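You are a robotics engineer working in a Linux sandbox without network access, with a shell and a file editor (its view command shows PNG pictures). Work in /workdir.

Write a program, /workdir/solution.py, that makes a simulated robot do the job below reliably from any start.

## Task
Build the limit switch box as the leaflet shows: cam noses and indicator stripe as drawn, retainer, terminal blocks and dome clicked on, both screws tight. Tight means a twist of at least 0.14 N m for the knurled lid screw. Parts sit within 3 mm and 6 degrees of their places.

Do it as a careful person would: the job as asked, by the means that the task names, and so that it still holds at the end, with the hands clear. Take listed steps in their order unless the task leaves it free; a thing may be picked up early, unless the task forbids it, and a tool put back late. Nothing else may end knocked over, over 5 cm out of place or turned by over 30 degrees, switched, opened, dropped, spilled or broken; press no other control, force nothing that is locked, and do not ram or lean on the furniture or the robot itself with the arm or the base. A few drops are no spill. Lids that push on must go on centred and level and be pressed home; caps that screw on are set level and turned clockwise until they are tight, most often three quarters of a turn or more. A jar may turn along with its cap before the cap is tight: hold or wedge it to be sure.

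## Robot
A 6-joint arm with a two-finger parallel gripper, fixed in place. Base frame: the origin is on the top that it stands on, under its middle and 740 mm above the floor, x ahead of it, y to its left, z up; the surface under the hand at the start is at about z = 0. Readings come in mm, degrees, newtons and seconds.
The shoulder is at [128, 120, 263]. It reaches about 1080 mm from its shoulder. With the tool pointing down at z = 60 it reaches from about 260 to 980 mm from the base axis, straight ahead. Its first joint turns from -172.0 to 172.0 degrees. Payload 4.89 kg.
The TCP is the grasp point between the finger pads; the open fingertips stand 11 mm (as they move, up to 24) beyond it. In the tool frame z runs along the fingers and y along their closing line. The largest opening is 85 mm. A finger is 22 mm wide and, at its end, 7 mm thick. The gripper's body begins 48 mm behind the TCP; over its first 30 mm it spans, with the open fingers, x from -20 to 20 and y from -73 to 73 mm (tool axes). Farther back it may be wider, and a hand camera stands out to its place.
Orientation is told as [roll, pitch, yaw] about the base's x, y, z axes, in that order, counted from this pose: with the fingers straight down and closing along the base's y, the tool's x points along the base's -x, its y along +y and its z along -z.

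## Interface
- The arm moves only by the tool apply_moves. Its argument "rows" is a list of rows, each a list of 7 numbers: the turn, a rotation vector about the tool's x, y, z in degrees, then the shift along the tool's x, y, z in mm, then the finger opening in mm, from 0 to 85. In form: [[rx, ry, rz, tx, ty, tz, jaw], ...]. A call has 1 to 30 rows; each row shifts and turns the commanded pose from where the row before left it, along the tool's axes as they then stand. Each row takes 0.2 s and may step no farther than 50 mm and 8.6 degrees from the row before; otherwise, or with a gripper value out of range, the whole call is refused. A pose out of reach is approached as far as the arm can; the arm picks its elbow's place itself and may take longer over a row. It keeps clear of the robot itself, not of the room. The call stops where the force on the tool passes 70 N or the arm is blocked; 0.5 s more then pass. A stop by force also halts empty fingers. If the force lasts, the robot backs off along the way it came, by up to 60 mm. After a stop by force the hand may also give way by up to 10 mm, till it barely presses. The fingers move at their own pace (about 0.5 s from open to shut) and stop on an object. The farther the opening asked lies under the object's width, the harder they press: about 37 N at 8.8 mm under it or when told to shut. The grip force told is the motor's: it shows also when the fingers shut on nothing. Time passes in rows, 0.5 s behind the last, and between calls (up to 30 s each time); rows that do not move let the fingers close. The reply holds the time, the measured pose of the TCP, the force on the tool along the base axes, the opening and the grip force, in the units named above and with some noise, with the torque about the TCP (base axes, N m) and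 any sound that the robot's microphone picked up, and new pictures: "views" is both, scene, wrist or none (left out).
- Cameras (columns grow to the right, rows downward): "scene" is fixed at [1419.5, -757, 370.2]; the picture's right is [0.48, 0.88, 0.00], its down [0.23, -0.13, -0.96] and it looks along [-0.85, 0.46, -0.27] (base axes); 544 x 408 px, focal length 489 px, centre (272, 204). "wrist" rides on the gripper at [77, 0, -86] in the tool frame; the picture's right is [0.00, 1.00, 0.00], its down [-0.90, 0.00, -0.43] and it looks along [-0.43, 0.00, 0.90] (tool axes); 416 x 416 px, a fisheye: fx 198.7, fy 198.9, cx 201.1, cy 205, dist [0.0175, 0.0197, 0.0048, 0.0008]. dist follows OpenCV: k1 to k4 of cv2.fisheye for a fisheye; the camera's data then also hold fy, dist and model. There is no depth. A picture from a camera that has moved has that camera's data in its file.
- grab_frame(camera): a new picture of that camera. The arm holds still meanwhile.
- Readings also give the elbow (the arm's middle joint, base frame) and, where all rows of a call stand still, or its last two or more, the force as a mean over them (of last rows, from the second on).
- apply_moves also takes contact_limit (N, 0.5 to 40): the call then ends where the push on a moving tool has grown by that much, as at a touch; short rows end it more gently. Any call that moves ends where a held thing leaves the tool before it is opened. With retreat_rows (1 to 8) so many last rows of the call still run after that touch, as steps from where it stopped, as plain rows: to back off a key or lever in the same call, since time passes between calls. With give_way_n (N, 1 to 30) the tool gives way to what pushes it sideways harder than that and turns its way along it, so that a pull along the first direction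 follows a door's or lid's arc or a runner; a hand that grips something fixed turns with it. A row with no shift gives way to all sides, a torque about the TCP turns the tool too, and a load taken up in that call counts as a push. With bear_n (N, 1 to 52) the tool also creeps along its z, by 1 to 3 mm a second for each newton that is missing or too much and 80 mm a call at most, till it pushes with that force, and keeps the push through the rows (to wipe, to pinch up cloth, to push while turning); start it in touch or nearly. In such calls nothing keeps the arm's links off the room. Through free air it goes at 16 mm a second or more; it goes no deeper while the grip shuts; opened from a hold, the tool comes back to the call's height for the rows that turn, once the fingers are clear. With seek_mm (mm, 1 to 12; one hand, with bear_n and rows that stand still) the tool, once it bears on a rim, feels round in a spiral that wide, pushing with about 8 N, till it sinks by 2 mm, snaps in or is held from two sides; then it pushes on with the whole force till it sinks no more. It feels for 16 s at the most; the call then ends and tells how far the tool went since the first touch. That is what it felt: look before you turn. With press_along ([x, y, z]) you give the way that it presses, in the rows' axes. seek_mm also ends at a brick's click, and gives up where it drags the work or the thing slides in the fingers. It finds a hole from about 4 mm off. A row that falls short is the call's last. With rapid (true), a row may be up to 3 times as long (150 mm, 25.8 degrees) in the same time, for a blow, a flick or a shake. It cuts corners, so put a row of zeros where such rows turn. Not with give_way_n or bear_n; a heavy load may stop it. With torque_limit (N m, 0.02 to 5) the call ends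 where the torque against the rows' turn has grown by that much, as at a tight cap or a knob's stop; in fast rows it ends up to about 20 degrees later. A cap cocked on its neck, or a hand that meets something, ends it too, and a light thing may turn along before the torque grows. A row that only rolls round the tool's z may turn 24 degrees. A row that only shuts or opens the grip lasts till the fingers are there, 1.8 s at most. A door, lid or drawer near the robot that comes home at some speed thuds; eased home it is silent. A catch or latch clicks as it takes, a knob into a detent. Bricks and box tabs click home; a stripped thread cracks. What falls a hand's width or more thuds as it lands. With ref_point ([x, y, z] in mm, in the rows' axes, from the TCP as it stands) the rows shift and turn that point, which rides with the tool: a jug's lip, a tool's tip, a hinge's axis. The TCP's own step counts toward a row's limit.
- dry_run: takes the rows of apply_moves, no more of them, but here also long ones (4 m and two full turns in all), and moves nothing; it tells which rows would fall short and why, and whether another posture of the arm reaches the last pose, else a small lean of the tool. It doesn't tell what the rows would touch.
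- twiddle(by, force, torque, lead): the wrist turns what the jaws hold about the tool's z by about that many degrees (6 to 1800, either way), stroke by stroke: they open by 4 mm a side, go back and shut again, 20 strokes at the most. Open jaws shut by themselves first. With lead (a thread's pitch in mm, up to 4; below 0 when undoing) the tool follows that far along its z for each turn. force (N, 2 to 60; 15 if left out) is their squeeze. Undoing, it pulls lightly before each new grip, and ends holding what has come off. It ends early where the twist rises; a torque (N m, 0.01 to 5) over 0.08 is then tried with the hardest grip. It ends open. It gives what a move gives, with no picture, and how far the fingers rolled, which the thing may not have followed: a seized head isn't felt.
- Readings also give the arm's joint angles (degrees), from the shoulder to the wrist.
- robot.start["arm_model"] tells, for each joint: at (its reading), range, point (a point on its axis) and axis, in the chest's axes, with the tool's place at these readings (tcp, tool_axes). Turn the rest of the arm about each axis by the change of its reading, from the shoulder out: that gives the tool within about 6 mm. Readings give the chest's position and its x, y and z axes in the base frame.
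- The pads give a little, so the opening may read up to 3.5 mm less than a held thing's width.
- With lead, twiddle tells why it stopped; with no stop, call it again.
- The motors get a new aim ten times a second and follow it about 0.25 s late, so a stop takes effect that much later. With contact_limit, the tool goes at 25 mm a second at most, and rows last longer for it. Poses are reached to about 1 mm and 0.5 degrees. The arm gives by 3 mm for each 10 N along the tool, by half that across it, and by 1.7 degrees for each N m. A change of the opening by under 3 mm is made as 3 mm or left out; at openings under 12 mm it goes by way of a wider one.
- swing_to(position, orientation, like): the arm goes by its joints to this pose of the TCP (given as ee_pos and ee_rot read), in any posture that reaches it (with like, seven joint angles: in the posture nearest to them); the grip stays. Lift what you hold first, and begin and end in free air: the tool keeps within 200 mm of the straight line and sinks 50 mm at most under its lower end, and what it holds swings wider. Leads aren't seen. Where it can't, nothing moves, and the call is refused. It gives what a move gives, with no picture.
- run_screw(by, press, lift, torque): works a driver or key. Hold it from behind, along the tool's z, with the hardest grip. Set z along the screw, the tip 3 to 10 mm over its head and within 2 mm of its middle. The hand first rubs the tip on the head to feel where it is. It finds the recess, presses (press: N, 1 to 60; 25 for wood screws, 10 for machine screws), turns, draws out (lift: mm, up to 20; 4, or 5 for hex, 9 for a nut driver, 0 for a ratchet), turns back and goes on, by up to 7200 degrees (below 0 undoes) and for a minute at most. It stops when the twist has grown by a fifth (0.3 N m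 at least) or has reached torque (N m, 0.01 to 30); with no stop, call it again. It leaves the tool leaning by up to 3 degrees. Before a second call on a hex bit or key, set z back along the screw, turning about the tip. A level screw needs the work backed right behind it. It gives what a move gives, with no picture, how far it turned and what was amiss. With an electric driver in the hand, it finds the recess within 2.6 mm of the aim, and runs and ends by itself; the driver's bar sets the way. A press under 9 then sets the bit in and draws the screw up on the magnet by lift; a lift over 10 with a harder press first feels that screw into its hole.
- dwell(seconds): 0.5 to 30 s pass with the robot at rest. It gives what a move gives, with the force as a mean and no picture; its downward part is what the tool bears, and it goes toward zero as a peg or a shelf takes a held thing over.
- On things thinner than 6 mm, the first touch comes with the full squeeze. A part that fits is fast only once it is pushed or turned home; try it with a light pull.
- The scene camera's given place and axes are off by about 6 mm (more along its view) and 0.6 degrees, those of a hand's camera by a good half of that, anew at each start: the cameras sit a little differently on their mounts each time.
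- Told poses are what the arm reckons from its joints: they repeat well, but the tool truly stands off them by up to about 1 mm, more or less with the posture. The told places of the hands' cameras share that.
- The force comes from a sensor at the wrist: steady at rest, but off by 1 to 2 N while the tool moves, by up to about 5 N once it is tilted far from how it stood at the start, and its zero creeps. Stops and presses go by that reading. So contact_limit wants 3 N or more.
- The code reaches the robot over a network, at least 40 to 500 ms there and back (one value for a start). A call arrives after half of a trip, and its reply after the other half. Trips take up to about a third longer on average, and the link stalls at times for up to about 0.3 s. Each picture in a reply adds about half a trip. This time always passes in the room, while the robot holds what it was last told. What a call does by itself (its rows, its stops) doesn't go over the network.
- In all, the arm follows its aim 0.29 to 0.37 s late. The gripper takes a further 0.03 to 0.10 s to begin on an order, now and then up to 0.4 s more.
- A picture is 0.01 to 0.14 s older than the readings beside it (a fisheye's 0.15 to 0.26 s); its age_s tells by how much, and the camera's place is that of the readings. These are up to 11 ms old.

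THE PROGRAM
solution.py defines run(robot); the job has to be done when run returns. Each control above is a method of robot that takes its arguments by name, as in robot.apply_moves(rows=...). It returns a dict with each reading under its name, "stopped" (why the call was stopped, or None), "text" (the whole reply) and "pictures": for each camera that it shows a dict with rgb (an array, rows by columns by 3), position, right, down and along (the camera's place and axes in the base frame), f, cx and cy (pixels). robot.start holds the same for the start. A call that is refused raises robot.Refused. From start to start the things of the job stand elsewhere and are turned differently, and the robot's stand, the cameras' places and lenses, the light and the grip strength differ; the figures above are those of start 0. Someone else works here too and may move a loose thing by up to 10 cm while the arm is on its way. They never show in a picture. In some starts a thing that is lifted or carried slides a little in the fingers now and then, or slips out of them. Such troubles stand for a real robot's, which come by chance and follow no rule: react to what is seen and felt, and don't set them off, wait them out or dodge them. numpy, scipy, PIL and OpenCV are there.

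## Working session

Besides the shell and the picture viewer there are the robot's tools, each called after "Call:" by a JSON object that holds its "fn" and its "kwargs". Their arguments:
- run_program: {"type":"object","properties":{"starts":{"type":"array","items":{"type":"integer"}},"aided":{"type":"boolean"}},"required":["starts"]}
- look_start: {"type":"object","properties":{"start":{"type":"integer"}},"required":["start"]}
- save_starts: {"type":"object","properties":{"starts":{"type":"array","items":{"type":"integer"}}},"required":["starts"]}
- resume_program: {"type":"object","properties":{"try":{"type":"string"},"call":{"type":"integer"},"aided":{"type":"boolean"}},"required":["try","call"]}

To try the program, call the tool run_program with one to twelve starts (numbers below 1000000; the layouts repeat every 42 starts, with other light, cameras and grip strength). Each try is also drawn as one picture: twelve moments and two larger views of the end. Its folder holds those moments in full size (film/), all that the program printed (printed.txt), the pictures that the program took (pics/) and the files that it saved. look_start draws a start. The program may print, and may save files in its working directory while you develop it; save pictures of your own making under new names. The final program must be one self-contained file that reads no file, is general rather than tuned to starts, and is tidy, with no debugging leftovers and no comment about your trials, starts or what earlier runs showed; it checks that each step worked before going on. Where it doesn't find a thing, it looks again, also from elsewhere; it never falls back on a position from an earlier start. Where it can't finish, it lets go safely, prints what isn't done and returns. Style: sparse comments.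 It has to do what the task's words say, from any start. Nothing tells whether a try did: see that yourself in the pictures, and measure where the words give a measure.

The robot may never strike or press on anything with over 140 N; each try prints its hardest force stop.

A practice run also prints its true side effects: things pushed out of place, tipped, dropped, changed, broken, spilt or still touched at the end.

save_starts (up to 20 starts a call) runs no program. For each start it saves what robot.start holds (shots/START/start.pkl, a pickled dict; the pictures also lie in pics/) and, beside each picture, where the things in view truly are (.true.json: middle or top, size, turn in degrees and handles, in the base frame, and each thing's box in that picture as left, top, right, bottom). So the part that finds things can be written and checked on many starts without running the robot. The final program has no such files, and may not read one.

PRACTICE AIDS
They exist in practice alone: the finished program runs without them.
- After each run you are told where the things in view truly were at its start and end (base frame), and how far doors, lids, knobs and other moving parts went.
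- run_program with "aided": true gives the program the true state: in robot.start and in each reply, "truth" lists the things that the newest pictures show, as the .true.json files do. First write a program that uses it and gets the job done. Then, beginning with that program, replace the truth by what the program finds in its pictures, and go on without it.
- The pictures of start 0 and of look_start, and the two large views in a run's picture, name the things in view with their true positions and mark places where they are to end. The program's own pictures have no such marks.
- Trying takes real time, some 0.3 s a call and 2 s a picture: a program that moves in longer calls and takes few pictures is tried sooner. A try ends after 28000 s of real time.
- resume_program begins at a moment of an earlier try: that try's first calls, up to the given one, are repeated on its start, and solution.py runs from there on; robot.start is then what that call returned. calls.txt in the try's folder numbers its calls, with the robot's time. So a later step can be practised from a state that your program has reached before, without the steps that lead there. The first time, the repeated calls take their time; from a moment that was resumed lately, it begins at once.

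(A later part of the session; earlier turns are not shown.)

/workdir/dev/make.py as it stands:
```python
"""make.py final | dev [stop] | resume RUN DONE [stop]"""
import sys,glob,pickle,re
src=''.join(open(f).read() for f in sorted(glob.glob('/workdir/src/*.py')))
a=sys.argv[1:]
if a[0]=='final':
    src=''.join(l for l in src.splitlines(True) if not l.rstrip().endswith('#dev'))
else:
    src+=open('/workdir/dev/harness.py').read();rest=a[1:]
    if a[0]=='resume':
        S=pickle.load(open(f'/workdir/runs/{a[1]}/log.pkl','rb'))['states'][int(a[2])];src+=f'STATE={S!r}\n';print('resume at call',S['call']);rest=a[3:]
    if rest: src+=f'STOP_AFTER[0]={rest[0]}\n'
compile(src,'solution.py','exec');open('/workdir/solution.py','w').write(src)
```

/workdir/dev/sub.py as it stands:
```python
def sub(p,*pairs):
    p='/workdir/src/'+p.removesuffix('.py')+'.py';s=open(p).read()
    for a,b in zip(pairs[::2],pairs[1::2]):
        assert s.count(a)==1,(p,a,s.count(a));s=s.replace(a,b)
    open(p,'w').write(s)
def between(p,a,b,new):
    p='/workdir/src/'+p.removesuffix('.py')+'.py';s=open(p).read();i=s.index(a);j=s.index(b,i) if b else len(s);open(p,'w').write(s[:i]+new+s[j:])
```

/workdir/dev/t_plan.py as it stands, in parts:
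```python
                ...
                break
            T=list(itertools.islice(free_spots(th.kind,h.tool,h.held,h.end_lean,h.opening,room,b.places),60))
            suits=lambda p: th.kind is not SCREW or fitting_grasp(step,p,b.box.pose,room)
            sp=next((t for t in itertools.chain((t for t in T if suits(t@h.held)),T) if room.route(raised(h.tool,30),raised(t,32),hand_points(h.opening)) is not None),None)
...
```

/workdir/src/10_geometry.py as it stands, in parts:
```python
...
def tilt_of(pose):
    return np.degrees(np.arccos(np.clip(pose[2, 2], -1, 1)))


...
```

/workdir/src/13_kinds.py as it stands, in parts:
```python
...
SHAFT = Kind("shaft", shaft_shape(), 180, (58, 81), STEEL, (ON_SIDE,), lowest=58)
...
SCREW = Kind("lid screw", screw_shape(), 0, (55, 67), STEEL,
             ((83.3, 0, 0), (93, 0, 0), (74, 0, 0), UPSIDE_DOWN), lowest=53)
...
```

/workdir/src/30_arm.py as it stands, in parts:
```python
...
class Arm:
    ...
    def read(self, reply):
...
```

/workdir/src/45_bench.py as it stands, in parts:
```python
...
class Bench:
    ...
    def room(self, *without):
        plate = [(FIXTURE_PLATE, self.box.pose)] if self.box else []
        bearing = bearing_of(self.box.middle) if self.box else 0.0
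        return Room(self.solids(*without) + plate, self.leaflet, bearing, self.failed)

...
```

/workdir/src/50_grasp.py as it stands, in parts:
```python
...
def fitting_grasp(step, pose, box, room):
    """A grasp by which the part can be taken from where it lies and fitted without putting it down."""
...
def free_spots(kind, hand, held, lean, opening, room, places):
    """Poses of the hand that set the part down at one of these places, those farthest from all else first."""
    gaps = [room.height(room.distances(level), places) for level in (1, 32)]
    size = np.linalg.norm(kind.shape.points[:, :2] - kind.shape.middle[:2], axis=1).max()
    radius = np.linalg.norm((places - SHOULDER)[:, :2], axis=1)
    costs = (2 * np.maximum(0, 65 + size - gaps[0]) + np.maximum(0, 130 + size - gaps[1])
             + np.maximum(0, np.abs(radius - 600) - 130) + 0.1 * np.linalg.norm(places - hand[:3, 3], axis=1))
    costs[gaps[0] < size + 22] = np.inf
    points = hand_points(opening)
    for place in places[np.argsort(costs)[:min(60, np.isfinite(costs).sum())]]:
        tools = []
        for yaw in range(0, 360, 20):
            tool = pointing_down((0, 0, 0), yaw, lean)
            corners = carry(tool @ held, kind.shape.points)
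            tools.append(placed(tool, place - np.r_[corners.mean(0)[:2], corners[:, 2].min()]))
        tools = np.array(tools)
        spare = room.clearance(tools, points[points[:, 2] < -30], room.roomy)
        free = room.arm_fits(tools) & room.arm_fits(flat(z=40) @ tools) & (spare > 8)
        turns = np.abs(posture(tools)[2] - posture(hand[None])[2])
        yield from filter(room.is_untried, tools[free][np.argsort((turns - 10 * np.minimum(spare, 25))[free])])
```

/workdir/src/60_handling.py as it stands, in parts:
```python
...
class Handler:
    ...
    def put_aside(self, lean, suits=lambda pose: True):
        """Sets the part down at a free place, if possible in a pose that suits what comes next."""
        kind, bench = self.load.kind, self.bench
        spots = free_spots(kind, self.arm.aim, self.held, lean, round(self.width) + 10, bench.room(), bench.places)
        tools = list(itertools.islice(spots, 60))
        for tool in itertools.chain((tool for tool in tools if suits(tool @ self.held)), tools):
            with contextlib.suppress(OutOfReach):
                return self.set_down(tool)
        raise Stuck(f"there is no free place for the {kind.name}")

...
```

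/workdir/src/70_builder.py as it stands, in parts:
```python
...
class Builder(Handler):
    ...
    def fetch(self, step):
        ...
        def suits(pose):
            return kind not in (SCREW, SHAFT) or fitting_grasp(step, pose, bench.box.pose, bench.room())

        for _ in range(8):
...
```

```bash
cd /workdir && python3 - <<'E'
exec(open('dev/sub.py').read())
sub('70_builder','''            return kind not in (SCREW, SHAFT) or fitting_grasp(step, pose, bench.box.pose, bench.room())
''','''            needs_turning = tilt_of(pose) > 10 and kind not in (SCREW, SHAFT)
            return needs_turning or fitting_grasp(step, pose, bench.box.pose, room)
''')
sub('50_grasp','''        yield from filter(room.is_untried, tools[free][np.argsort((turns - 10 * np.minimum(spare, 25))[free])])''',
'''        yield from filter(room.is_untried, tools[free][np.argsort((turns - 10 * np.minimum(spare, 25))[free])[:6]])''')
sub('60_handling','tools = list(itertools.islice(spots, 60))','tools = list(itertools.islice(spots, 150))')
s=open('dev/t_plan.py').read().replace('b.places),60))','b.places),150))').replace('suits=lambda p: th.kind is not SCREW or fitting_grasp','suits=lambda p: (th.kind is not SCREW and tilt_of(p)>10) or fitting_grasp');open('dev/t_plan.py','w').write(s)
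E
python3 dev/make.py dev; (timeout 570 python3 dev/t_plan.py $(seq 0 20) > /tmp/a.txt & timeout 570 python3 dev/t_plan.py $(seq 21 41) > /tmp/b.txt; wait); cat /tmp/a.txt /tmp/b.txt
```

```text
0 2s 
1 2s WAY (220, 0, 0) 0s
2 2s WAY (160, 40, 0) 0s | yellow t x2 | grey ter x2
3 2s 
4 2s WAY (120, 0, 0) 0s
5 2s yellow t x2
6 2s WAY (120, 0, 0) 0s
7 2s WAY (140, 20, 10) 0s
8 2s grey ter x2
9 2s yellow t x2
10 2s NONE lid screw 658
11 2s WAY (140, 0, 0) 0s | blue ter x2
12 2s WAY (100, 0, 0) 0s | blue ter x2
13 2s yellow t x2 | grey ter x2
14 1s 
15 1s 
16 1s 
17 2s WAY (160, 0, 10) 0s | yellow t x2
18 2s yellow t x2
19 1s 
20 2s WAY (140, 0, 15) 0s | yellow t x2
21 2s 
22 2s WAY (220, 0, 5) 0s
23 2s 
24 1s 
25 2s 
26 1s 
27 2s WAY (40, 20, 0) 0s
28 2s WAY (120, 20, 0) 0s | yellow t x2
29 2s WAY (140, 0, 0) 0s
30 2s WAY (180, 0, 15) 0s | blue ter x2 | grey ter x2
31 1s 
32 2s WAY (120, 20, 10) 0s | blue ter x2 | yellow t x2
33 2s grey ter x2 | NONE lid screw 685
34 2s WAY (240, 0, 5) 0s | blue ter x2
35 2s WAY (120, 0, 0) 0s
36 2s WAY (160, 0, 10) 0s | grey ter x2
37 2s yellow t x2
38 2s 
39 3s WAY (140, 0, 0) 0s | yellow t x2
40 2s WAY (60, 20, 0) 0s
41 3s WAY (100, 20, 0) 0s | grey ter x2
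```

Call:
{"fn": "run_program", "kwargs": {"starts": [52,75,57,91,76,88,97,85,64,72,83,62], "aided": true}}

```text
start 52: the program ran to its end; ended at 1709 s after 666 calls; force stops 0; side effects: none; picture: runs/023_start52/film.png
truly, at the start (base frame, mm): shaft bush middle [936.0, 210.0, 9.0], turned 48.0 degrees; cam shaft middle [651.0, 361.0, 51.0], turned 45.0 degrees; red cam middle [678.0, 528.0, 5.0], turned 120.0 degrees; cam spacer middle [928.0, 308.0, 5.0], turned -112.0 degrees; green cam middle [890.0, 364.0, 5.0], turned -43.0 degrees; microswitch middle [491.0, 251.0, 5.0], turned -166.0 degrees; microswitch middle [496.0, -203.0, 5.0], turned -32.0 degrees; switch insulator middle [789.0, 118.0, 4.0], turned -80.0 degrees; switch box lid middle [512.0, 9.0, 30.0], turned -10.0 degrees; indicator drum middle [821.0, 458.0, 8.0], turned -76.0 degrees; switch retainer middle [361.0, -55.0, 6.0], turned 76.0 degrees; grey terminal block middle [795.0, 243.0, 8.0], turned 58.0 degrees; blue terminal block middle [843.0, 297.0, 8.0], turned 38.0 degrees; yellow terminal block middle [767.0, 24.0, 8.0], turned 30.0 degrees; knurled lid screw middle [360.0, 207.0, 6.0], turned 101.0 degrees; knurled lid screw middle [698.0, 159.0, 11.0], turned -124.0 degrees
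truly, at the end (base frame, mm): switch box lid middle [615.0, 163.0, 64.0], turned 45.0 degrees; indicator drum middle [616.0, 163.0, 101.0], turned -135.0 degrees; knurled lid screw middle [564.0, 112.0, 59.0], turned 162.0 degrees; knurled lid screw middle [666.0, 214.0, 59.0], turned 101.0 degrees; clear dome middle [615.0, 163.0, 102.0], turned 114.0 degrees; limit switch box leaflet middle [329.0, 350.0, 133.0], turned 45.0 degrees
The limit switch box is built.
calls 666 pics 198 real 1494 cpu 188 done 17 mishaps 1

start 75: the program ran to its end; ended at 1299 s after 565 calls; force stops 0; side effects: none; picture: runs/023_start75/film.png
truly, at the start (base frame, mm): shaft bush middle [698.0, -277.0, 9.0], turned 60.0 degrees; cam shaft middle [715.0, -205.0, 51.0], turned 0.0 degrees; red cam middle [669.0, -466.0, 5.0], turned 105.0 degrees; cam spacer middle [751.0, -566.0, 5.0], turned 78.0 degrees; green cam middle [621.0, -472.0, 5.0], turned 65.0 degrees; microswitch middle [334.0, -559.0, 5.0], turned -148.0 degrees; microswitch middle [453.0, -192.0, 5.0], turned 176.0 degrees; switch insulator middle [304.0, -182.0, 4.0], turned 27.0 degrees; switch box lid middle [320.0, -340.0, 30.0], turned 114.0 degrees; indicator drum middle [816.0, -370.0, 8.0], turned -170.0 degrees; switch retainer middle [152.0, -302.0, 6.0], turned -11.0 degrees; grey terminal block middle [735.0, -506.0, 8.0], turned 72.0 degrees; blue terminal block middle [552.0, -436.0, 8.0], turned -105.0 degrees; yellow terminal block middle [810.0, -323.0, 8.0], turned -97.0 degrees; knurled lid screw middle [657.0, -336.0, 6.0], turned 94.0 degrees; knurled lid screw middle [709.0, -346.0, 6.0], turned -63.0 degrees
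truly, at the end (base frame, mm): cam shaft middle [550.0, -320.0, 58.0], turned 0.0 degrees; switch box lid middle [550.0, -320.0, 64.0], turned 180.0 degrees; indicator drum middle [816.0, -370.0, 8.0], turned -170.0 degrees; knurled lid screw middle [660.0, -315.0, 6.0], turned 90.0 degrees; knurled lid screw middle [709.0, -346.0, 6.0], turned -63.0 degrees; clear dome middle [515.0, -166.0, 13.0], turned -12.0 degrees; limit switch box leaflet middle [583.0, -8.0, 133.0], turned 4.0 degrees
Trouble: the lid screw can't be brought into a pose in which it can be taken.
Not fitted: lid screw, lid screw, indicator drum, dome
calls 565 pics 159 real 1128 cpu 148 done 13 mishaps 1

start 57: the program ran to its end; ended at 1726 s after 627 calls; force stops 0; side effects: none; picture: runs/023_start57/film.png
truly, at the start (base frame, mm): shaft bush middle [721.0, -389.0, 9.0], turned 122.0 degrees; cam shaft middle [665.0, -255.0, 51.0], turned 0.0 degrees; red cam middle [874.0, -223.0, 5.0], turned 137.0 degrees; cam spacer middle [607.0, -286.0, 5.0], turned -113.0 degrees; green cam middle [811.0, -194.0, 5.0], turned 178.0 degrees; microswitch middle [44.0, -556.0, 5.0], turned 137.0 degrees; microswitch middle [304.0, -272.0, 5.0], turned 180.0 degrees; switch insulator middle [128.0, -416.0, 4.0], turned -69.0 degrees; switch box lid middle [446.0, -538.0, 30.0], turned -27.0 degrees; indicator drum middle [761.0, -515.0, 8.0], turned -156.0 degrees; switch retainer middle [278.0, -449.0, 6.0], turned -8.0 degrees; grey terminal block middle [733.0, -446.0, 8.0], turned -112.0 degrees; blue terminal block middle [874.0, -373.0, 8.0], turned -145.0 degrees; yellow terminal block middle [811.0, -325.0, 8.0], turned -27.0 degrees; knurled lid screw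 middle [677.0, -209.0, 6.0], turned -49.0 degrees; knurled lid screw middle [615.0, -579.0, 6.0], turned -4.0 degrees
truly, at the end (base frame, mm): switch box lid middle [500.0, -370.0, 64.0], turned 0.0 degrees; indicator drum middle [500.0, -370.0, 101.0], turned -180.0 degrees; knurled lid screw middle [572.0, -370.0, 59.0], turned 80.0 degrees; knurled lid screw middle [428.0, -370.0, 59.0], turned 120.0 degrees; clear dome middle [500.0, -370.0, 102.0], turned 180.0 degrees; limit switch box leaflet middle [538.0, -29.0, 133.0], turned 4.0 degrees
The limit switch box is built.
calls 627 pics 176 real 1567 cpu 162 done 17 mishaps 1

start 91: the program ran to its end; ended at 1808 s after 677 calls; force stops 0; side effects: none; picture: runs/023_start91/film.png
truly, at the start (base frame, mm): shaft bush middle [558.0, -215.0, 9.0], turned -72.0 degrees; cam shaft middle [665.0, -255.0, 51.0], turned 0.0 degrees; red cam middle [895.0, -472.0, 5.0], turned 51.0 degrees; cam spacer middle [713.0, -197.0, 5.0], turned 5.0 degrees; green cam middle [495.0, -217.0, 5.0], turned -13.0 degrees; microswitch middle [536.0, -472.0, 5.0], turned 28.0 degrees; microswitch middle [299.0, -643.0, 5.0], turned 6.0 degrees; switch insulator middle [372.0, -267.0, 4.0], turned 77.0 degrees; switch box lid middle [377.0, -490.0, 30.0], turned 151.0 degrees; indicator drum middle [661.0, -366.0, 8.0], turned -123.0 degrees; switch retainer middle [175.0, -450.0, 6.0], turned 40.0 degrees; grey terminal block middle [758.0, -146.0, 8.0], turned -48.0 degrees; blue terminal block middle [884.0, -305.0, 8.0], turned 165.0 degrees; yellow terminal block middle [789.0, -412.0, 8.0], turned -161.0 degrees; knurled lid screw middle [542.0, -297.0, 6.0], turned -160.0 degrees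; knurled lid screw middle [402.0, -208.0, 6.0], turned -39.0 degrees
truly, at the end (base frame, mm): switch box lid middle [500.0, -370.0, 64.0], turned -180.0 degrees; indicator drum middle [500.0, -370.0, 101.0], turned 180.0 degrees; knurled lid screw middle [428.0, -370.0, 59.0], turned 120.0 degrees; knurled lid screw middle [572.0, -370.0, 59.0], turned 175.0 degrees; clear dome middle [500.0, -370.0, 102.0], turned -123.0 degrees; limit switch box leaflet middle [479.0, -39.0, 133.0], turned -5.0 degrees
The limit switch box is built.
calls 677 pics 195 real 1536 cpu 160 done 17 mishaps 0

start 76: the program ran to its end; ended at 2187 s after 749 calls; force stops 0; side effects: none; picture: runs/023_start76/film.png
truly, at the start (base frame, mm): shaft bush middle [565.0, -491.0, 9.0], turned 49.0 degrees; cam shaft middle [665.0, -255.0, 51.0], turned 0.0 degrees; red cam middle [473.0, -299.0, 5.0], turned -150.0 degrees; cam spacer middle [647.0, -366.0, 5.0], turned -135.0 degrees; green cam middle [894.0, -409.0, 5.0], turned 97.0 degrees; microswitch middle [210.0, -302.0, 5.0], turned 165.0 degrees; microswitch middle [297.0, -631.0, 5.0], turned -13.0 degrees; switch insulator middle [323.0, -474.0, 4.0], turned 115.0 degrees; switch box lid middle [451.0, -595.0, 30.0], turned -72.0 degrees; indicator drum middle [454.0, -246.0, 8.0], turned 33.0 degrees; switch retainer middle [265.0, -556.0, 6.0], turned 27.0 degrees; grey terminal block middle [548.0, -583.0, 8.0], turned -175.0 degrees; blue terminal block middle [762.0, -87.0, 8.0], turned -85.0 degrees; yellow terminal block middle [644.0, -454.0, 8.0], turned 57.0 degrees; knurled lid screw middle [840.0, -562.0, 6.0], turned -107.0 degrees; knurled lid screw middle [693.0,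 -530.0, 6.0], turned -33.0 degrees
truly, at the end (base frame, mm): switch box lid middle [500.0, -370.0, 64.0], turned 0.0 degrees; indicator drum middle [500.0, -370.0, 101.0], turned 0.0 degrees; knurled lid screw middle [428.0, -370.0, 59.0], turned 116.0 degrees; knurled lid screw middle [572.0, -370.0, 59.0], turned 86.0 degrees; clear dome middle [500.0, -370.0, 102.0], turned -108.0 degrees; limit switch box leaflet middle [386.0, -44.0, 133.0], turned 7.0 degrees
The limit switch box is built.
calls 749 pics 215 real 1865 cpu 171 done 17 mishaps 1

start 88: the program ran to its end; ended at 2063 s after 725 calls; force stops 0; side effects: none; picture: runs/023_start88/film.png
truly, at the start (base frame, mm): shaft bush middle [762.0, -414.0, 9.0], turned 18.0 degrees; cam shaft middle [665.0, -255.0, 51.0], turned 0.0 degrees; red cam middle [962.0, -320.0, 5.0], turned -107.0 degrees; cam spacer middle [843.0, -387.0, 5.0], turned 43.0 degrees; green cam middle [719.0, -621.0, 5.0], turned 57.0 degrees; microswitch middle [326.0, -344.0, 5.0], turned -140.0 degrees; microswitch middle [354.0, -278.0, 5.0], turned 91.0 degrees; switch insulator middle [401.0, -202.0, 4.0], turned 157.0 degrees; switch box lid middle [162.0, -316.0, 30.0], turned 35.0 degrees; indicator drum middle [821.0, -478.0, 8.0], turned -21.0 degrees; switch retainer middle [181.0, -568.0, 6.0], turned -21.0 degrees; grey terminal block middle [483.0, -205.0, 8.0], turned -7.0 degrees; blue terminal block middle [641.0, -515.0, 8.0], turned -2.0 degrees; yellow terminal block middle [687.0, -466.0, 8.0], turned -15.0 degrees; knurled lid screw middle [427.0, -269.0, 6.0], turned -166.0 degrees; knurled lid screw middle [589.0, -237.0, 6.0], turned 78.0 degrees
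truly, at the end (base frame, mm): switch box lid middle [500.0, -370.0, 64.0], turned 180.0 degrees; indicator drum middle [500.0, -369.0, 101.0], turned 0.0 degrees; knurled lid screw middle [428.0, -370.0, 59.0], turned 112.0 degrees; knurled lid screw middle [572.0, -370.0, 59.0], turned 113.0 degrees; clear dome middle [500.0, -370.0, 102.0], turned -80.0 degrees; limit switch box leaflet middle [507.0, -44.0, 133.0], turned -1.0 degrees
The limit switch box is built.
calls 725 pics 206 real 1835 cpu 162 done 17 mishaps 1

start 97: the program ran to its end; ended at 838 s after 417 calls; force stops 0; side effects: none; picture: runs/023_start97/film.png
truly, at the start (base frame, mm): shaft bush middle [816.0, -195.0, 9.0], turned -87.0 degrees; cam shaft middle [785.0, -226.0, 51.0], turned -45.0 degrees; red cam middle [905.0, -201.0, 5.0], turned 99.0 degrees; cam spacer middle [467.0, -227.0, 5.0], turned 44.0 degrees; green cam middle [727.0, -93.0, 5.0], turned -84.0 degrees; microswitch middle [420.0, -282.0, 5.0], turned 85.0 degrees; microswitch middle [518.0, 78.0, 5.0], turned 70.0 degrees; switch insulator middle [398.0, -81.0, 4.0], turned 172.0 degrees; switch box lid middle [426.0, 198.0, 30.0], turned 172.0 degrees; indicator drum middle [684.0, -355.0, 8.0], turned 33.0 degrees; switch retainer middle [283.0, 0.0, 6.0], turned -52.0 degrees; grey terminal block middle [850.0, -361.0, 8.0], turned 10.0 degrees; blue terminal block middle [763.0, -384.0, 8.0], turned 119.0 degrees; yellow terminal block middle [858.0, -526.0, 8.0], turned 119.0 degrees; knurled lid screw middle [597.0, -440.0, 6.0], turned -80.0 degrees; knurled lid screw middle [607.0, -300.0, 6.0], turned -7.0 degrees
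truly, at the end (base frame, mm): shaft bush middle [587.0, -191.0, 27.0], turned -177.0 degrees; cam shaft middle [587.0, -191.0, 58.0], turned -45.0 degrees; red cam middle [585.0, -189.0, 41.0], turned -45.0 degrees; cam spacer middle [587.0, -190.0, 50.0], turned 45.0 degrees; green cam middle [585.0, -192.0, 59.0], turned -45.0 degrees; microswitch middle [449.0, -293.0, 5.0], turned 80.0 degrees; microswitch middle [518.0, 78.0, 5.0], turned 70.0 degrees; switch insulator middle [398.0, -81.0, 4.0], turned 172.0 degrees; switch box lid middle [426.0, 198.0, 30.0], turned 172.0 degrees; indicator drum middle [684.0, -355.0, 8.0], turned 33.0 degrees; switch retainer middle [283.0, 0.0, 6.0], turned -52.0 degrees; grey terminal block middle [850.0, -361.0, 8.0], turned 10.0 degrees; blue terminal block middle [763.0, -384.0, 8.0], turned 119.0 degrees; yellow terminal block middle [858.0, -526.0, 8.0], turned 119.0 degrees; knurled lid screw middle [597.0, -440.0, 6.0], turned -80.0 degrees; knurled lid screw middle [607.0, -300.0, 6.0], turned -7.0 degrees
Trouble: the microswitch could not be fitted.
Not fitted: microswitch, insulator, microswitch, retainer, blue terminal block, yellow terminal block, grey terminal block, lid, lid screw, lid screw, indicator drum, dome
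calls 417 pics 124 real 719 cpu 94 done 5 mishaps 16

start 85: the program ran to its end; ended at 2176 s after 864 calls; force stops 0; side effects: none; picture: runs/023_start85/film.png
truly, at the start (base frame, mm): shaft bush middle [535.0, -219.0, 9.0], turned -151.0 degrees; cam shaft middle [665.0, -255.0, 51.0], turned 0.0 degrees; red cam middle [706.0, -359.0, 5.0], turned -156.0 degrees; cam spacer middle [462.0, -485.0, 5.0], turned -8.0 degrees; green cam middle [601.0, -232.0, 5.0], turned -139.0 degrees; microswitch middle [251.0, -601.0, 5.0], turned -52.0 degrees; microswitch middle [471.0, -567.0, 5.0], turned 72.0 degrees; switch insulator middle [391.0, -236.0, 4.0], turned 154.0 degrees; switch box lid middle [317.0, -418.0, 30.0], turned -126.0 degrees; indicator drum middle [735.0, -517.0, 8.0], turned 151.0 degrees; switch retainer middle [90.0, -441.0, 6.0], turned -10.0 degrees; grey terminal block middle [874.0, -313.0, 8.0], turned -101.0 degrees; blue terminal block middle [837.0, -235.0, 8.0], turned -156.0 degrees; yellow terminal block middle [642.0, -347.0, 8.0], turned 151.0 degrees; knurled lid screw middle [857.0, -372.0, 6.0], turned -17.0 degrees; knurled lid screw middle [526.0, -284.0, 6.0], turned -170.0 degrees
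truly, at the end (base frame, mm): cam shaft middle [500.0, -370.0, 58.0], turned 1.0 degrees; switch box lid middle [500.0, -370.0, 64.0], turned 180.0 degrees; indicator drum middle [735.0, -517.0, 8.0], turned 151.0 degrees; knurled lid screw middle [581.0, -366.0, 59.0], turned 86.0 degrees; knurled lid screw middle [428.0, -370.0, 59.0], turned 115.0 degrees; clear dome middle [464.0, -244.0, 13.0], turned 179.0 degrees; limit switch box leaflet middle [409.0, -38.0, 133.0], turned 1.0 degrees
Trouble: the lid screw was not found.
Not fitted: lid screw, indicator drum, dome
calls 864 pics 297 real 1827 cpu 202 done 14 mishaps 4

start 64: the program ran to its end; ended at 1666 s after 625 calls; force stops 0; side effects: none; picture: runs/023_start64/film.png
truly, at the start (base frame, mm): shaft bush middle [759.0, 60.0, 9.0], turned -114.0 degrees; cam shaft middle [580.0, 219.0, 51.0], turned 45.0 degrees; red cam middle [747.0, 207.0, 5.0], turned 66.0 degrees; cam spacer middle [768.0, 140.0, 5.0], turned -177.0 degrees; green cam middle [767.0, 337.0, 5.0], turned 153.0 degrees; microswitch middle [625.0, 152.0, 5.0], turned -1.0 degrees; microswitch middle [275.0, -290.0, 5.0], turned 91.0 degrees; switch insulator middle [509.0, -189.0, 4.0], turned -86.0 degrees; switch box lid middle [355.0, -143.0, 30.0], turned 121.0 degrees; indicator drum middle [671.0, 424.0, 8.0], turned -39.0 degrees; switch retainer middle [404.0, -338.0, 6.0], turned 9.0 degrees; grey terminal block middle [901.0, 227.0, 8.0], turned -11.0 degrees; blue terminal block middle [894.0, 312.0, 8.0], turned -36.0 degrees; yellow terminal block middle [698.0, 226.0, 8.0], turned 77.0 degrees; knurled lid screw middle [605.0, -50.0, 6.0], turned -33.0 degrees; knurled lid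 screw middle [810.0, 230.0, 6.0], turned 171.0 degrees
truly, at the end (base frame, mm): switch box lid middle [545.0, 21.0, 64.0], turned -135.0 degrees; indicator drum middle [546.0, 21.0, 101.0], turned -134.0 degrees; knurled lid screw middle [595.0, 72.0, 59.0], turned 46.0 degrees; knurled lid screw middle [494.0, -29.0, 59.0], turned -143.0 degrees; clear dome middle [545.0, 21.0, 102.0], turned 117.0 degrees; limit switch box leaflet middle [441.0, 269.0, 133.0], turned 41.0 degrees
The limit switch box is built.
calls 625 pics 175 real 1400 cpu 152 done 17 mishaps 0

start 72: the program ran to its end; ended at 1900 s after 720 calls; force stops 0; side effects: none; picture: runs/023_start72/film.png
truly, at the start (base frame, mm): shaft bush middle [441.0, -474.0, 9.0], turned 103.0 degrees; cam shaft middle [565.0, -255.0, 51.0], turned 0.0 degrees; red cam middle [614.0, -508.0, 5.0], turned -11.0 degrees; cam spacer middle [288.0, -479.0, 5.0], turned 26.0 degrees; green cam middle [724.0, -165.0, 5.0], turned 145.0 degrees; microswitch middle [280.0, -299.0, 5.0], turned -91.0 degrees; microswitch middle [323.0, -536.0, 5.0], turned -23.0 degrees; switch insulator middle [200.0, -308.0, 4.0], turned 28.0 degrees; switch box lid middle [170.0, -403.0, 30.0], turned 3.0 degrees; indicator drum middle [695.0, -573.0, 8.0], turned -37.0 degrees; switch retainer middle [41.0, -476.0, 6.0], turned 15.0 degrees; grey terminal block middle [766.0, -607.0, 8.0], turned -9.0 degrees; blue terminal block middle [686.0, -117.0, 8.0], turned 163.0 degrees; yellow terminal block middle [627.0, -197.0, 8.0], turned -119.0 degrees; knurled lid screw middle [410.0, -276.0, 6.0], turned 97.0 degrees; knurled lid screw middle [616.0, -419.0, 6.0], turned 55.0 degrees
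truly, at the end (base frame, mm): switch box lid middle [400.0, -370.0, 64.0], turned 0.0 degrees; indicator drum middle [400.0, -370.0, 101.0], turned 0.0 degrees; knurled lid screw middle [472.0, -370.0, 59.0], turned 90.0 degrees; knurled lid screw middle [328.0, -370.0, 59.0], turned 118.0 degrees; clear dome middle [400.0, -370.0, 102.0], turned 81.0 degrees; limit switch box leaflet middle [429.0, -39.0, 133.0], turned -4.0 degrees
The limit switch box is built.
calls 720 pics 206 real 1655 cpu 163 done 17 mishaps 1

start 83: the program ran to its end; ended at 1794 s after 736 calls; force stops 0; side effects: none; picture: runs/023_start83/film.png
truly, at the start (base frame, mm): shaft bush middle [729.0, -337.0, 9.0], turned 165.0 degrees; cam shaft middle [615.0, -255.0, 51.0], turned 0.0 degrees; red cam middle [650.0, -638.0, 5.0], turned 73.0 degrees; cam spacer middle [759.0, -462.0, 5.0], turned -20.0 degrees; green cam middle [595.0, -353.0, 5.0], turned 163.0 degrees; microswitch middle [566.0, -525.0, 5.0], turned -83.0 degrees; microswitch middle [364.0, -591.0, 5.0], turned 106.0 degrees; switch insulator middle [374.0, -500.0, 4.0], turned 176.0 degrees; switch box lid middle [239.0, -274.0, 30.0], turned 133.0 degrees; indicator drum middle [917.0, -508.0, 8.0], turned 40.0 degrees; switch retainer middle [157.0, -403.0, 6.0], turned -4.0 degrees; grey terminal block middle [781.0, -398.0, 8.0], turned 42.0 degrees; blue terminal block middle [769.0, -232.0, 8.0], turned -78.0 degrees; yellow terminal block middle [651.0, -432.0, 8.0], turned 65.0 degrees; knurled lid screw middle [422.0, -307.0, 11.0], turned 159.0 degrees; knurled lid screw middle [844.0, -504.0, 6.0], turned -27.0 degrees
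truly, at the end (base frame, mm): switch box lid middle [450.0, -370.0, 64.0], turned 180.0 degrees; indicator drum middle [450.0, -371.0, 101.0], turned 0.0 degrees; knurled lid screw middle [522.0, -370.0, 59.0], turned 113.0 degrees; knurled lid screw middle [378.0, -370.0, 59.0], turned 116.0 degrees; clear dome middle [450.0, -370.0, 102.0], turned -170.0 degrees; limit switch box leaflet middle [520.0, -67.0, 133.0], turned -2.0 degrees
The limit switch box is built.
calls 736 pics 214 real 1519 cpu 171 done 17 mishaps 3

start 62: the program ran to its end; ended at 92 s after 42 calls; force stops 0; side effects: none; picture: runs/023_start62/film.png
truly, at the start (base frame, mm): shaft bush middle [813.0, -451.0, 9.0], turned 9.0 degrees; cam shaft middle [665.0, -205.0, 51.0], turned 0.0 degrees; red cam middle [558.0, -124.0, 5.0], turned 89.0 degrees; cam spacer middle [698.0, -303.0, 5.0], turned 75.0 degrees; green cam middle [840.0, -405.0, 5.0], turned 166.0 degrees; microswitch middle [511.0, -433.0, 5.0], turned -130.0 degrees; microswitch middle [187.0, -446.0, 5.0], turned 152.0 degrees; switch insulator middle [106.0, -252.0, 4.0], turned -77.0 degrees; switch box lid middle [257.0, -278.0, 30.0], turned 31.0 degrees; indicator drum middle [704.0, -72.0, 8.0], turned 158.0 degrees; switch retainer middle [117.0, -372.0, 6.0], turned 3.0 degrees; grey terminal block middle [642.0, -504.0, 8.0], turned -178.0 degrees; blue terminal block middle [486.0, -510.0, 8.0], turned -108.0 degrees; yellow terminal block middle [842.0, -257.0, 8.0], turned 92.0 degrees; knurled lid screw middle [787.0, -306.0, 6.0], turned -161.0 degrees; knurled lid screw middle [842.0, -544.0, 6.0], turned 82.0 degrees
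truly, at the end (base frame, mm): shaft bush middle [813.0, -451.0, 9.0], turned 9.0 degrees; cam shaft middle [665.0, -205.0, 51.0], turned 0.0 degrees; red cam middle [558.0, -124.0, 5.0], turned 89.0 degrees; cam spacer middle [698.0, -303.0, 5.0], turned 75.0 degrees; green cam middle [840.0, -405.0, 5.0], turned 166.0 degrees; microswitch middle [511.0, -433.0, 5.0], turned -130.0 degrees; microswitch middle [187.0, -446.0, 5.0], turned 152.0 degrees; switch insulator middle [106.0, -252.0, 4.0], turned -77.0 degrees; switch box lid middle [257.0, -278.0, 30.0], turned 31.0 degrees; indicator drum middle [704.0, -72.0, 8.0], turned 158.0 degrees; switch retainer middle [117.0, -372.0, 6.0], turned 3.0 degrees; grey terminal block middle [642.0, -504.0, 8.0], turned -178.0 degrees; blue terminal block middle [486.0, -510.0, 8.0], turned -108.0 degrees; yellow terminal block middle [842.0, -257.0, 8.0], turned 92.0 degrees; knurled lid screw middle [787.0, -306.0, 6.0], turned -161.0 degrees; knurled lid screw middle [842.0, -544.0, 6.0], turned 82.0 degrees
Trouble: the housing can't be seen from enough sides.
Not fitted: bush, shaft, red cam, spacer, green cam, microswitch, insulator, microswitch, retainer, blue terminal block, yellow terminal block, grey terminal block, lid, lid screw, lid screw, indicator drum, dome
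calls 42 pics 18 real 83 cpu 8 done None mishaps 0
```

```bash
cd /workdir; grep -c leant runs/023_*/trace.txt; for s in 52 57 91 76 88 64 72 83; do echo "== $s"; W=170 dev/brief.sh 023_start$s; done
```

```text
runs/023_start52/trace.txt:0
runs/023_start57/trace.txt:0
runs/023_start62/trace.txt:1
runs/023_start64/trace.txt:0
runs/023_start72/trace.txt:0
runs/023_start75/trace.txt:0
runs/023_start76/trace.txt:0
runs/023_start83/trace.txt:0
runs/023_start85/trace.txt:0
runs/023_start88/trace.txt:0
runs/023_start91/trace.txt:1
runs/023_start97/trace.txt:0
== 52
# 102 pre 0.39 0.53 [-0.2 -0.1  0. ]
# 106 hold 1 0.19 [-0.1 -0.1 -0. ] [ 0.   0.  -0.5]
# 119 inspect shaft 0.32 [-0.6  0.8 -1.5] [ 0.4  0.7 -1.9]
# 192 hold 1 0.29 [0. 0. 0.] [-0.  0.  0.]
# 232 pre 0.0 0.82 [-4.2 -1.4  0. ]
# 232 MISHAP the insulator is not where it was
# 236 examine [789.7 118.2   4.3] {insulato:(0.01 -0.06)}
# 267 found microswitch [494.7 252.   -0.7] -166 0 0.43
# 278 gap 13.1 [-0.2 -0.3]
# 289 inspect microswitch 0.4 [ 0.  -0.4  0.1] [-0.1 -0.   0.2]
# 350 hold 1 0.31 [ 0.1 -0.2  0. ] [-0.  -0.  -0.4]
# 421 examine [216.2 157.5  12. ] {shaft:(0.4 0.4), insulato:(0.33 0.33), grey ter:(0.3 0.3), lid scre:(0.26 0.26), dome:(0.32 0.32)}
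# 440 examine [782.1  46.7  12.6] {grey ter:(0.38 0.38)}
# 440 found grey terminal block [782.5  48.6   0.1] 10 0 0.38
# 446 hold 1 0.31 [-0.1 -0.   0. ] [ 0.   0.  -0.7]
# 449 hold 1 0.34 [-0.1  0.  -0. ] [-0.   0.   0.1]
# 495 drag [ 27. -18.   0.]
# 509 hold 1 0.47 [-0.  -0.1  0.1] [-6.3 -0.  -7.5]
527 twiddle {by:1800, force:15, torque:0.21, lead:0.8} t=1242.8 p=[564.8, 111.8, 107.7] F=[-0.12, 0.82, 0.45] o=26.1 fingers rolled: 456.0 | strokes: 5 | stopped: the twi
528 twiddle {by:30, force:15, torque:0.21, lead:0.8} t=1253.9 p=[564.8, 111.8, 107.8] F=[-0.01, 0.65, 0.15] o=26.1 fingers rolled: 0.0 | strokes: 2 | stopped: the twist a
# 537 drag [ 18. -27.   0.]
# 566 hold 1 0.6 [-0.2  1.4  0.2] [-4.  -0.  -3.6]
# 580 inspect lid screw 0.54 [-1.6  0.1  2.6] [-0.   0.8  0. ]
584 twiddle {by:1800, force:15, torque:0.21, lead:0.8} t=1504.0 p=[666.9, 213.6, 106.3] F=[-0.18, 1.0, 0.51] o=26.1 fingers rolled: 307.0 | strokes: 5 | stopped: the twis
585 twiddle {by:30, force:15, torque:0.21, lead:0.8} t=1514.9 p=[666.8, 213.6, 106.3] F=[-0.1, 0.84, 0.91] o=26.1 fingers rolled: 0.0 | strokes: 2 | stopped: the twist at
# 591 inspect lid screw 0.5 [-1.7  0.4 -1.3] [ 0.2  1.  -0. ]
# 623 examine [383.8 205.   12. ] {shaft:(0.02 0.01), insulato:(0.01 -0.04), grey ter:(0.01 0.01), lid scre:(0.05 0.04), dome:(0.05 0.03)}
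== 57
# 88 hold 1 0.25 [0.3 0.1 0. ] [ 0.  -0.  -0.4]
# 139 gap 17.6 [ 0.4 -0.4]
# 165 gap 9.6 [0.3 0.3]
# 191 gap 31.9 [ 0.2 -0.2]
# 254 gap 13.2 [0.  0.5]
# 452 hold 1 0.62 [-0.1 -1.1  0.2] [ 3.1 -0.   2.8]
469 twiddle {by:1800, force:15, torque:0.21, lead:0.8} t=1199.9 p=[427.8, -370.4, 107.2] F=[-0.05, -0.89, -0.34] o=25.8 fingers rolled: 406.0 | strokes: 6 | stopped: the 
470 twiddle {by:30, force:15, torque:0.21, lead:0.8} t=1211.4 p=[427.9, -370.4, 107.3] F=[0.29, -0.26, -0.32] o=25.8 fingers rolled: 0.0 | strokes: 2 | stopped: the twist
# 514 hold 1 0.22 [ 0.4  0.6 -0.3] [ 5.8 -0.   6.9]
# 518 hold 1 0.29 [-0.1 -5.6  0. ] [-0.  -0.  -7.3]
# 518 MISHAP the lid screw has slid in the fingers
550 twiddle {by:1800, force:15, torque:0.21, lead:0.8} t=1516.5 p=[572.2, -370.4, 106.8] F=[-0.49, -0.9, 0.0] o=25.8 fingers rolled: 437.0 | strokes: 5 | stopped: the twi
559 twiddle {by:1800, force:15, torque:0.21, lead:0.8} t=1558.4 p=[572.3, -370.0, 108.6] F=[-0.82, -1.13, 0.6] o=25.8 fingers rolled: 0.0 | strokes: 2 | stopped: the twis
560 twiddle {by:30, force:15, torque:0.21, lead:0.8} t=1570.0 p=[572.3, -370.0, 108.7] F=[-0.3, -0.66, 0.67] o=25.8 fingers rolled: 0.0 | strokes: 2 | stopped: the twist 
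== 91
# 42 way [(20, 20, 10), (120, 20, 10)]
# 46 leaflet 2 0.42 [12.9 -1.2 -1.3] -0.3
# 49 leaflet held 3.3 [0.5 0.2 1.4]
# 59 leaflet 2 0.46 [ 0.1  0.1 -0.4] -0.9
# 120 inspect bush 0.69 [ 0.6 -0.7  5.5] [-0.4 -0.3 -0. ]
# 186 gap 27.7 [ 0.4 -0.4]
# 304 gap 13.9 [0.3 0.3]
# 377 hold 1 0.33 [ 0.1 -0.   0. ] [ 0.  -0.  -0.6]
# 452 pre 0.54 0.47 [ 1.5 -0.1 -0.3]
# 516 hold 1 0.62 [-0.5  0.3  0.4] [ 5.3 -0.   6.3]
533 twiddle {by:1800, force:15, torque:0.21, lead:0.8} t=1303.6 p=[428.5, -371.0, 106.8] F=[-0.71, -0.18, -0.89] o=25.9 fingers rolled: 411.0 | strokes: 5 | stopped: the 
534 twiddle {by:30, force:15, torque:0.21, lead:0.8} t=1315.9 p=[428.5, -371.0, 106.8] F=[-1.4, 0.01, -0.52] o=25.9 fingers rolled: 0.0 | strokes: 2 | stopped: the twist 
# 543 drag [36.  0.  0.]
# 576 hold 1 0.7 [-0.1  1.5 -0. ] [-0.  -0.   2.4]
591 twiddle {by:1800, force:15, torque:0.21, lead:0.8} t=1581.4 p=[572.2, -370.1, 107.6] F=[-1.64, 0.01, 0.04] o=25.9 fingers rolled: 442.0 | strokes: 5 | stopped: the tw
592 twiddle {by:30, force:15, torque:0.21, lead:0.8} t=1593.3 p=[572.2, -370.1, 107.6] F=[-1.2, -0.2, -0.37] o=25.9 fingers rolled: 0.0 | strokes: 2 | stopped: the twist 
# 664 leaflet 2 0.66 [-0.3 -0.8 -1.3] -0.2
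# 667 leaflet held 3.0 [-0.7 -0.3  0.4]
# 676 leaflet 2 0.67 [-0.5  1.  -0.6] 0.0
== 76
# 40 way [(20, 0, 5), (220, 0, 5)]
# 44 leaflet 2 0.49 [-2.5 -3.5  0.4] 0.1
# 47 leaflet held 2.8 [-0.5  0.4  0.9]
# 57 leaflet 2 0.47 [ 0.2 -0.7  0.2] 0.2
# 201 pre 0.01 0.71 [-2.5 -2.1 -0. ]
# 201 MISHAP the spacer is not where it was
# 205 examine [ 646.7 -366.6    3.5] {spacer:(0.01 -0.01)}
# 263 gap 9.8 [-0.5 -1. ]
# 274 inspect green cam 0.59 [-1.5 -1.1  1.5] [-0.6 -0.   0.6]
# 289 gap 31.7 [-0.1 -0.2]
# 583 hold 1 0.5 [ 0.7 -0.8 -0.5] [-5.9 -0.  -7. ]
601 twiddle {by:1800, force:15, torque:0.21, lead:0.8} t=1641.3 p=[427.7, -369.9, 106.2] F=[-0.14, -0.43, 0.25] o=26.0 fingers rolled: 433.0 | strokes: 5 | stopped: the t
610 twiddle {by:1800, force:15, torque:0.21, lead:0.8} t=1689.9 p=[427.9, -370.6, 108.2] F=[0.03, -0.38, 0.53] o=26.0 fingers rolled: 0.0 | strokes: 2 | stopped: the twis
611 twiddle {by:30, force:15, torque:0.21, lead:0.8} t=1701.2 p=[427.9, -370.7, 108.3] F=[-0.03, -0.37, 0.79] o=26.0 fingers rolled: 0.0 | strokes: 2 | stopped: the twist
# 641 pre 0.68 0.6 [-1.4 -0.9  0. ]
662 twiddle {by:1800, force:15, torque:0.21, lead:0.8} t=1962.2 p=[572.5, -370.0, 106.9] F=[0.43, -0.72, 0.36] o=26.0 fingers rolled: 438.0 | strokes: 5 | stopped: the tw
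663 twiddle {by:30, force:15, torque:0.21, lead:0.8} t=1975.8 p=[572.4, -370.4, 106.9] F=[0.07, -0.48, 0.59] o=26.8 fingers rolled: 18.0 | strokes: 2 | stopped: the twist
# 735 leaflet 2 0.65 [-0.1 -1.3 -1.5] -0.1
# 738 leaflet held 2.8 [0.2 0.  2.4]
# 748 leaflet 2 0.68 [ 0.8  1.  -1. ] -0.1
== 88
# 35 way [(20, 0, 0), (120, 0, 0)]
# 39 leaflet 2 0.52 [ 6.  -3.4  0.5] 0.2
# 42 leaflet held 2.9 [-1.6 -0.1 -0.1]
# 51 leaflet 2 0.52 [ 0.9 -0.5 -1.5] 0.3
# 135 hold 1 0.25 [ 0.1 -0.1  0. ] [ 0.  -0.  -0.2]
# 202 gap 18.8 [ 0.2 -0.1]
# 213 inspect spacer 0.54 [-2.3 -1.1  1.3] [-0.5 -0.7  0. ]
# 225 gap 59.7 [-0.1  0.1]
# 228 gap 59.0 [-0.8  0.6]
# 254 gap 10.1 [ 0.3 -0.3]
# 327 gap 13.9 [ 0.  -0.2]
# 397 hold 1 0.2 [-0.   0.2 -0. ] [ 0.  -0.   0.1]
# 549 hold 1 0.55 [ 0.3  0.8 -0.1] [-3.5 -0.  -3.2]
566 twiddle {by:1800, force:15, torque:0.21, lead:0.8} t=1505.6 p=[427.5, -369.6, 107.1] F=[0.13, -0.3, 0.09] o=25.9 fingers rolled: 411.0 | strokes: 5 | stopped: the twi
575 twiddle {by:1800, force:15, torque:0.21, lead:0.8} t=1545.4 p=[427.7, -370.8, 108.3] F=[0.06, -0.06, 0.28] o=25.9 fingers rolled: 0.0 | strokes: 2 | stopped: the twis
576 twiddle {by:30, force:15, torque:0.21, lead:0.8} t=1557.2 p=[427.7, -371.0, 108.4] F=[0.35, -0.39, 0.4] o=25.9 fingers rolled: 0.0 | strokes: 2 | stopped: the twist a
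# 608 MISHAP the lid screw has slid in the fingers
641 twiddle {by:1800, force:15, torque:0.21, lead:0.8} t=1838.7 p=[571.7, -369.7, 108.5] F=[0.3, 0.01, -0.27] o=25.9 fingers rolled: 436.0 | strokes: 5 | stopped: the twi
642 twiddle {by:30, force:15, torque:0.21, lead:0.8} t=1851.6 p=[571.8, -369.6, 108.5] F=[0.48, -0.45, -0.17] o=25.9 fingers rolled: 7.0 | strokes: 2 | stopped: the twist
# 712 leaflet 2 0.65 [-0.9 -1.5 -1.9] -0.3
# 715 leaflet held 2.9 [-1.1 -0.6  0.4]
# 724 leaflet 2 0.71 [ 0.7 -1.1 -1.4] 0.0
== 64
# 79 inspect bush 0.68 [ 0.3 -0.6  5.3] [-0.1  0.1  0. ]
# 176 gap 9.6 [ 0.6 -0.2]
# 225 gap 22.0 [-0.5  0.5]
# 311 hold 1 0.33 [ 0.  -0.2  0. ] [ 0.   0.  -0.6]
# 454 hold 1 0.23 [-0.2 -0.4  0.1] [-1.8  0.  -2.1]
# 457 hold 1 0.29 [-0.3 -5.6  0. ] [-0.  -0.  -7.8]
# 459 gap 53.4 [-0.   0.9]
474 twiddle {by:1800, force:15, torque:0.21, lead:0.8} t=1157.1 p=[493.5, -29.7, 106.2] F=[-0.14, -0.15, 0.61] o=26.0 fingers rolled: 407.0 | strokes: 5 | stopped: the tw
475 twiddle {by:30, force:15, torque:0.21, lead:0.8} t=1169.3 p=[493.3, -29.6, 106.2] F=[-0.54, 0.27, -0.37] o=26.0 fingers rolled: 5.0 | strokes: 2 | stopped: the twist 
# 505 hold 1 0.48 [ 0.9  0.7 -0.6] [ 3.  -0.   3.6]
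525 twiddle {by:1800, force:15, torque:0.21, lead:0.8} t=1408.2 p=[595.0, 72.3, 106.7] F=[-0.47, -0.14, 0.24] o=26.0 fingers rolled: 497.0 | strokes: 5 | stopped: the twi
526 twiddle {by:30, force:15, torque:0.21, lead:0.8} t=1419.7 p=[595.1, 72.3, 106.7] F=[-1.11, -0.51, 0.23] o=26.0 fingers rolled: 0.0 | strokes: 2 | stopped: the twist a
# 532 inspect lid screw 0.58 [-1.4  1.5 -1.4] [0.8 0.8 0. ]
== 72
# 37 way [(20, 0, 15), (180, 0, 15)]
# 41 leaflet 2 0.61 [11.7 -8.  -0.5] 1.8
# 44 leaflet held 2.9 [0.5 0.2 0.3]
# 54 leaflet 2 0.58 [0.6 0.6 0.3] -0.0
# 158 pre 0.03 0.81 [-0.1  4.1  0. ]
# 158 MISHAP the red cam is not where it was
# 162 examine [ 613.7 -507.2    4.5] {red cam:(0.03 -0.14)}
# 182 gap 27.5 [ 0.3 -1. ]
# 208 gap 18.8 [0.1 0.2]
# 297 gap 21.5 [0.2 0.2]
# 323 gap 13.3 [0.3 0.1]
584 twiddle {by:1800, force:15, torque:0.21, lead:0.8} t=1445.6 p=[327.7, -369.4, 107.1] F=[1.07, 0.91, -0.51] o=26.1 fingers rolled: 411.0 | strokes: 5 | stopped: the tw
585 twiddle {by:30, force:15, torque:0.21, lead:0.8} t=1457.2 p=[327.8, -369.4, 107.1] F=[1.04, 0.61, -0.66] o=26.1 fingers rolled: 0.0 | strokes: 2 | stopped: the twist 
# 597 pre 0.69 0.55 [ 1.4  0.1 -0.4]
# 615 hold 1 0.48 [ 0.3 -0.9 -0.2] [ 4.7 -0.   4.2]
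633 twiddle {by:1800, force:15, torque:0.21, lead:0.8} t=1682.8 p=[471.7, -369.8, 106.0] F=[0.98, 0.94, -0.78] o=26.1 fingers rolled: 417.0 | strokes: 5 | stopped: the tw
634 twiddle {by:30, force:15, torque:0.21, lead:0.8} t=1695.9 p=[471.7, -369.6, 105.9] F=[1.1, 1.03, -0.61] o=26.1 fingers rolled: 15.0 | strokes: 2 | stopped: the twist 
# 706 leaflet 2 0.62 [-0.5 -2.2 -2.7] -0.2
# 709 leaflet held 2.9 [ 0.7  0.9 -0.7]
# 719 leaflet 2 0.69 [-1.3  2.  -0.8] -0.2
== 83
# 30 way [(20, 0, 0), (120, 0, 0)]
# 34 leaflet 2 0.62 [ 0.8  1.9 -1.6] 0.0
# 37 leaflet held 2.9 [0.4 1.4 2.6]
# 46 leaflet 2 0.55 [-0.1  4.3 -2.8] -0.2
# 109 inspect bush 0.66 [ 0.7 -0.5  5.9] [-0.3 -0.2 -0. ]
# 131 hold 1 0.3 [-0.3  0.1 -0. ] [ 0.   0.  -0.3]
# 174 pre 0.02 0.65 [ 4.5 -2.1 -0. ]
# 174 MISHAP the spacer is not where it was
# 178 examine [ 759.4 -461.7    4.5] {spacer:(0.02 -0.01)}
# 243 hold 1 0.17 [ 0.1 -0.1  0. ] [-0.  -0.   0.3]
# 243 MISHAP the microswitch has slid in the fingers
# 260 hold 1 0.16 [-0.  -0.2  0. ] [-0.  -0.   0.6]
# 260 MISHAP the microswitch has slid in the fingers
# 326 gap 12.9 [ 0.6 -0.2]
# 398 hold 1 0.29 [-0.1  0.  -0. ] [-0.   0.   0.1]
# 552 hold 1 0.54 [ 0.1  0.5 -0. ] [ 6.  -0.   7.1]
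570 twiddle {by:1800, force:15, torque:0.21, lead:0.8} t=1294.4 p=[377.9, -370.4, 107.7] F=[0.58, -0.38, -0.9] o=26.1 fingers rolled: 411.0 | strokes: 5 | stopped: the tw
571 twiddle {by:30, force:15, torque:0.21, lead:0.8} t=1305.5 p=[378.0, -370.4, 107.8] F=[0.21, 0.01, -1.1] o=26.1 fingers rolled: 0.0 | strokes: 2 | stopped: the twist a
# 615 hold 1 0.49 [ 0.2 -1.  -0.1] [ 3.2 -0.   2.9]
# 618 hold 1 0.62 [0.2 2.2 0. ] [ 0.  -0.   3.6]
636 twiddle {by:1800, force:15, torque:0.21, lead:0.8} t=1580.8 p=[521.7, -369.6, 106.9] F=[0.64, -0.75, -0.22] o=26.1 fingers rolled: 437.0 | strokes: 5 | stopped: the t
637 twiddle {by:30, force:15, torque:0.21, lead:0.8} t=1591.6 p=[521.7, -369.6, 107.0] F=[0.1, -0.53, 0.17] o=26.1 fingers rolled: 0.0 | strokes: 2 | stopped: the twist a
# 698 hold 1 0.3 [-0.1 -0.1 -0. ] [ 0. -0. -0.]
# 722 leaflet 2 0.68 [-1.3 -0.9 -1.8] -0.4
# 725 leaflet held 2.9 [0.5 1.8 0.2]
# 735 leaflet 2 0.71 [0.2 1.7 0.2] -0.3
```

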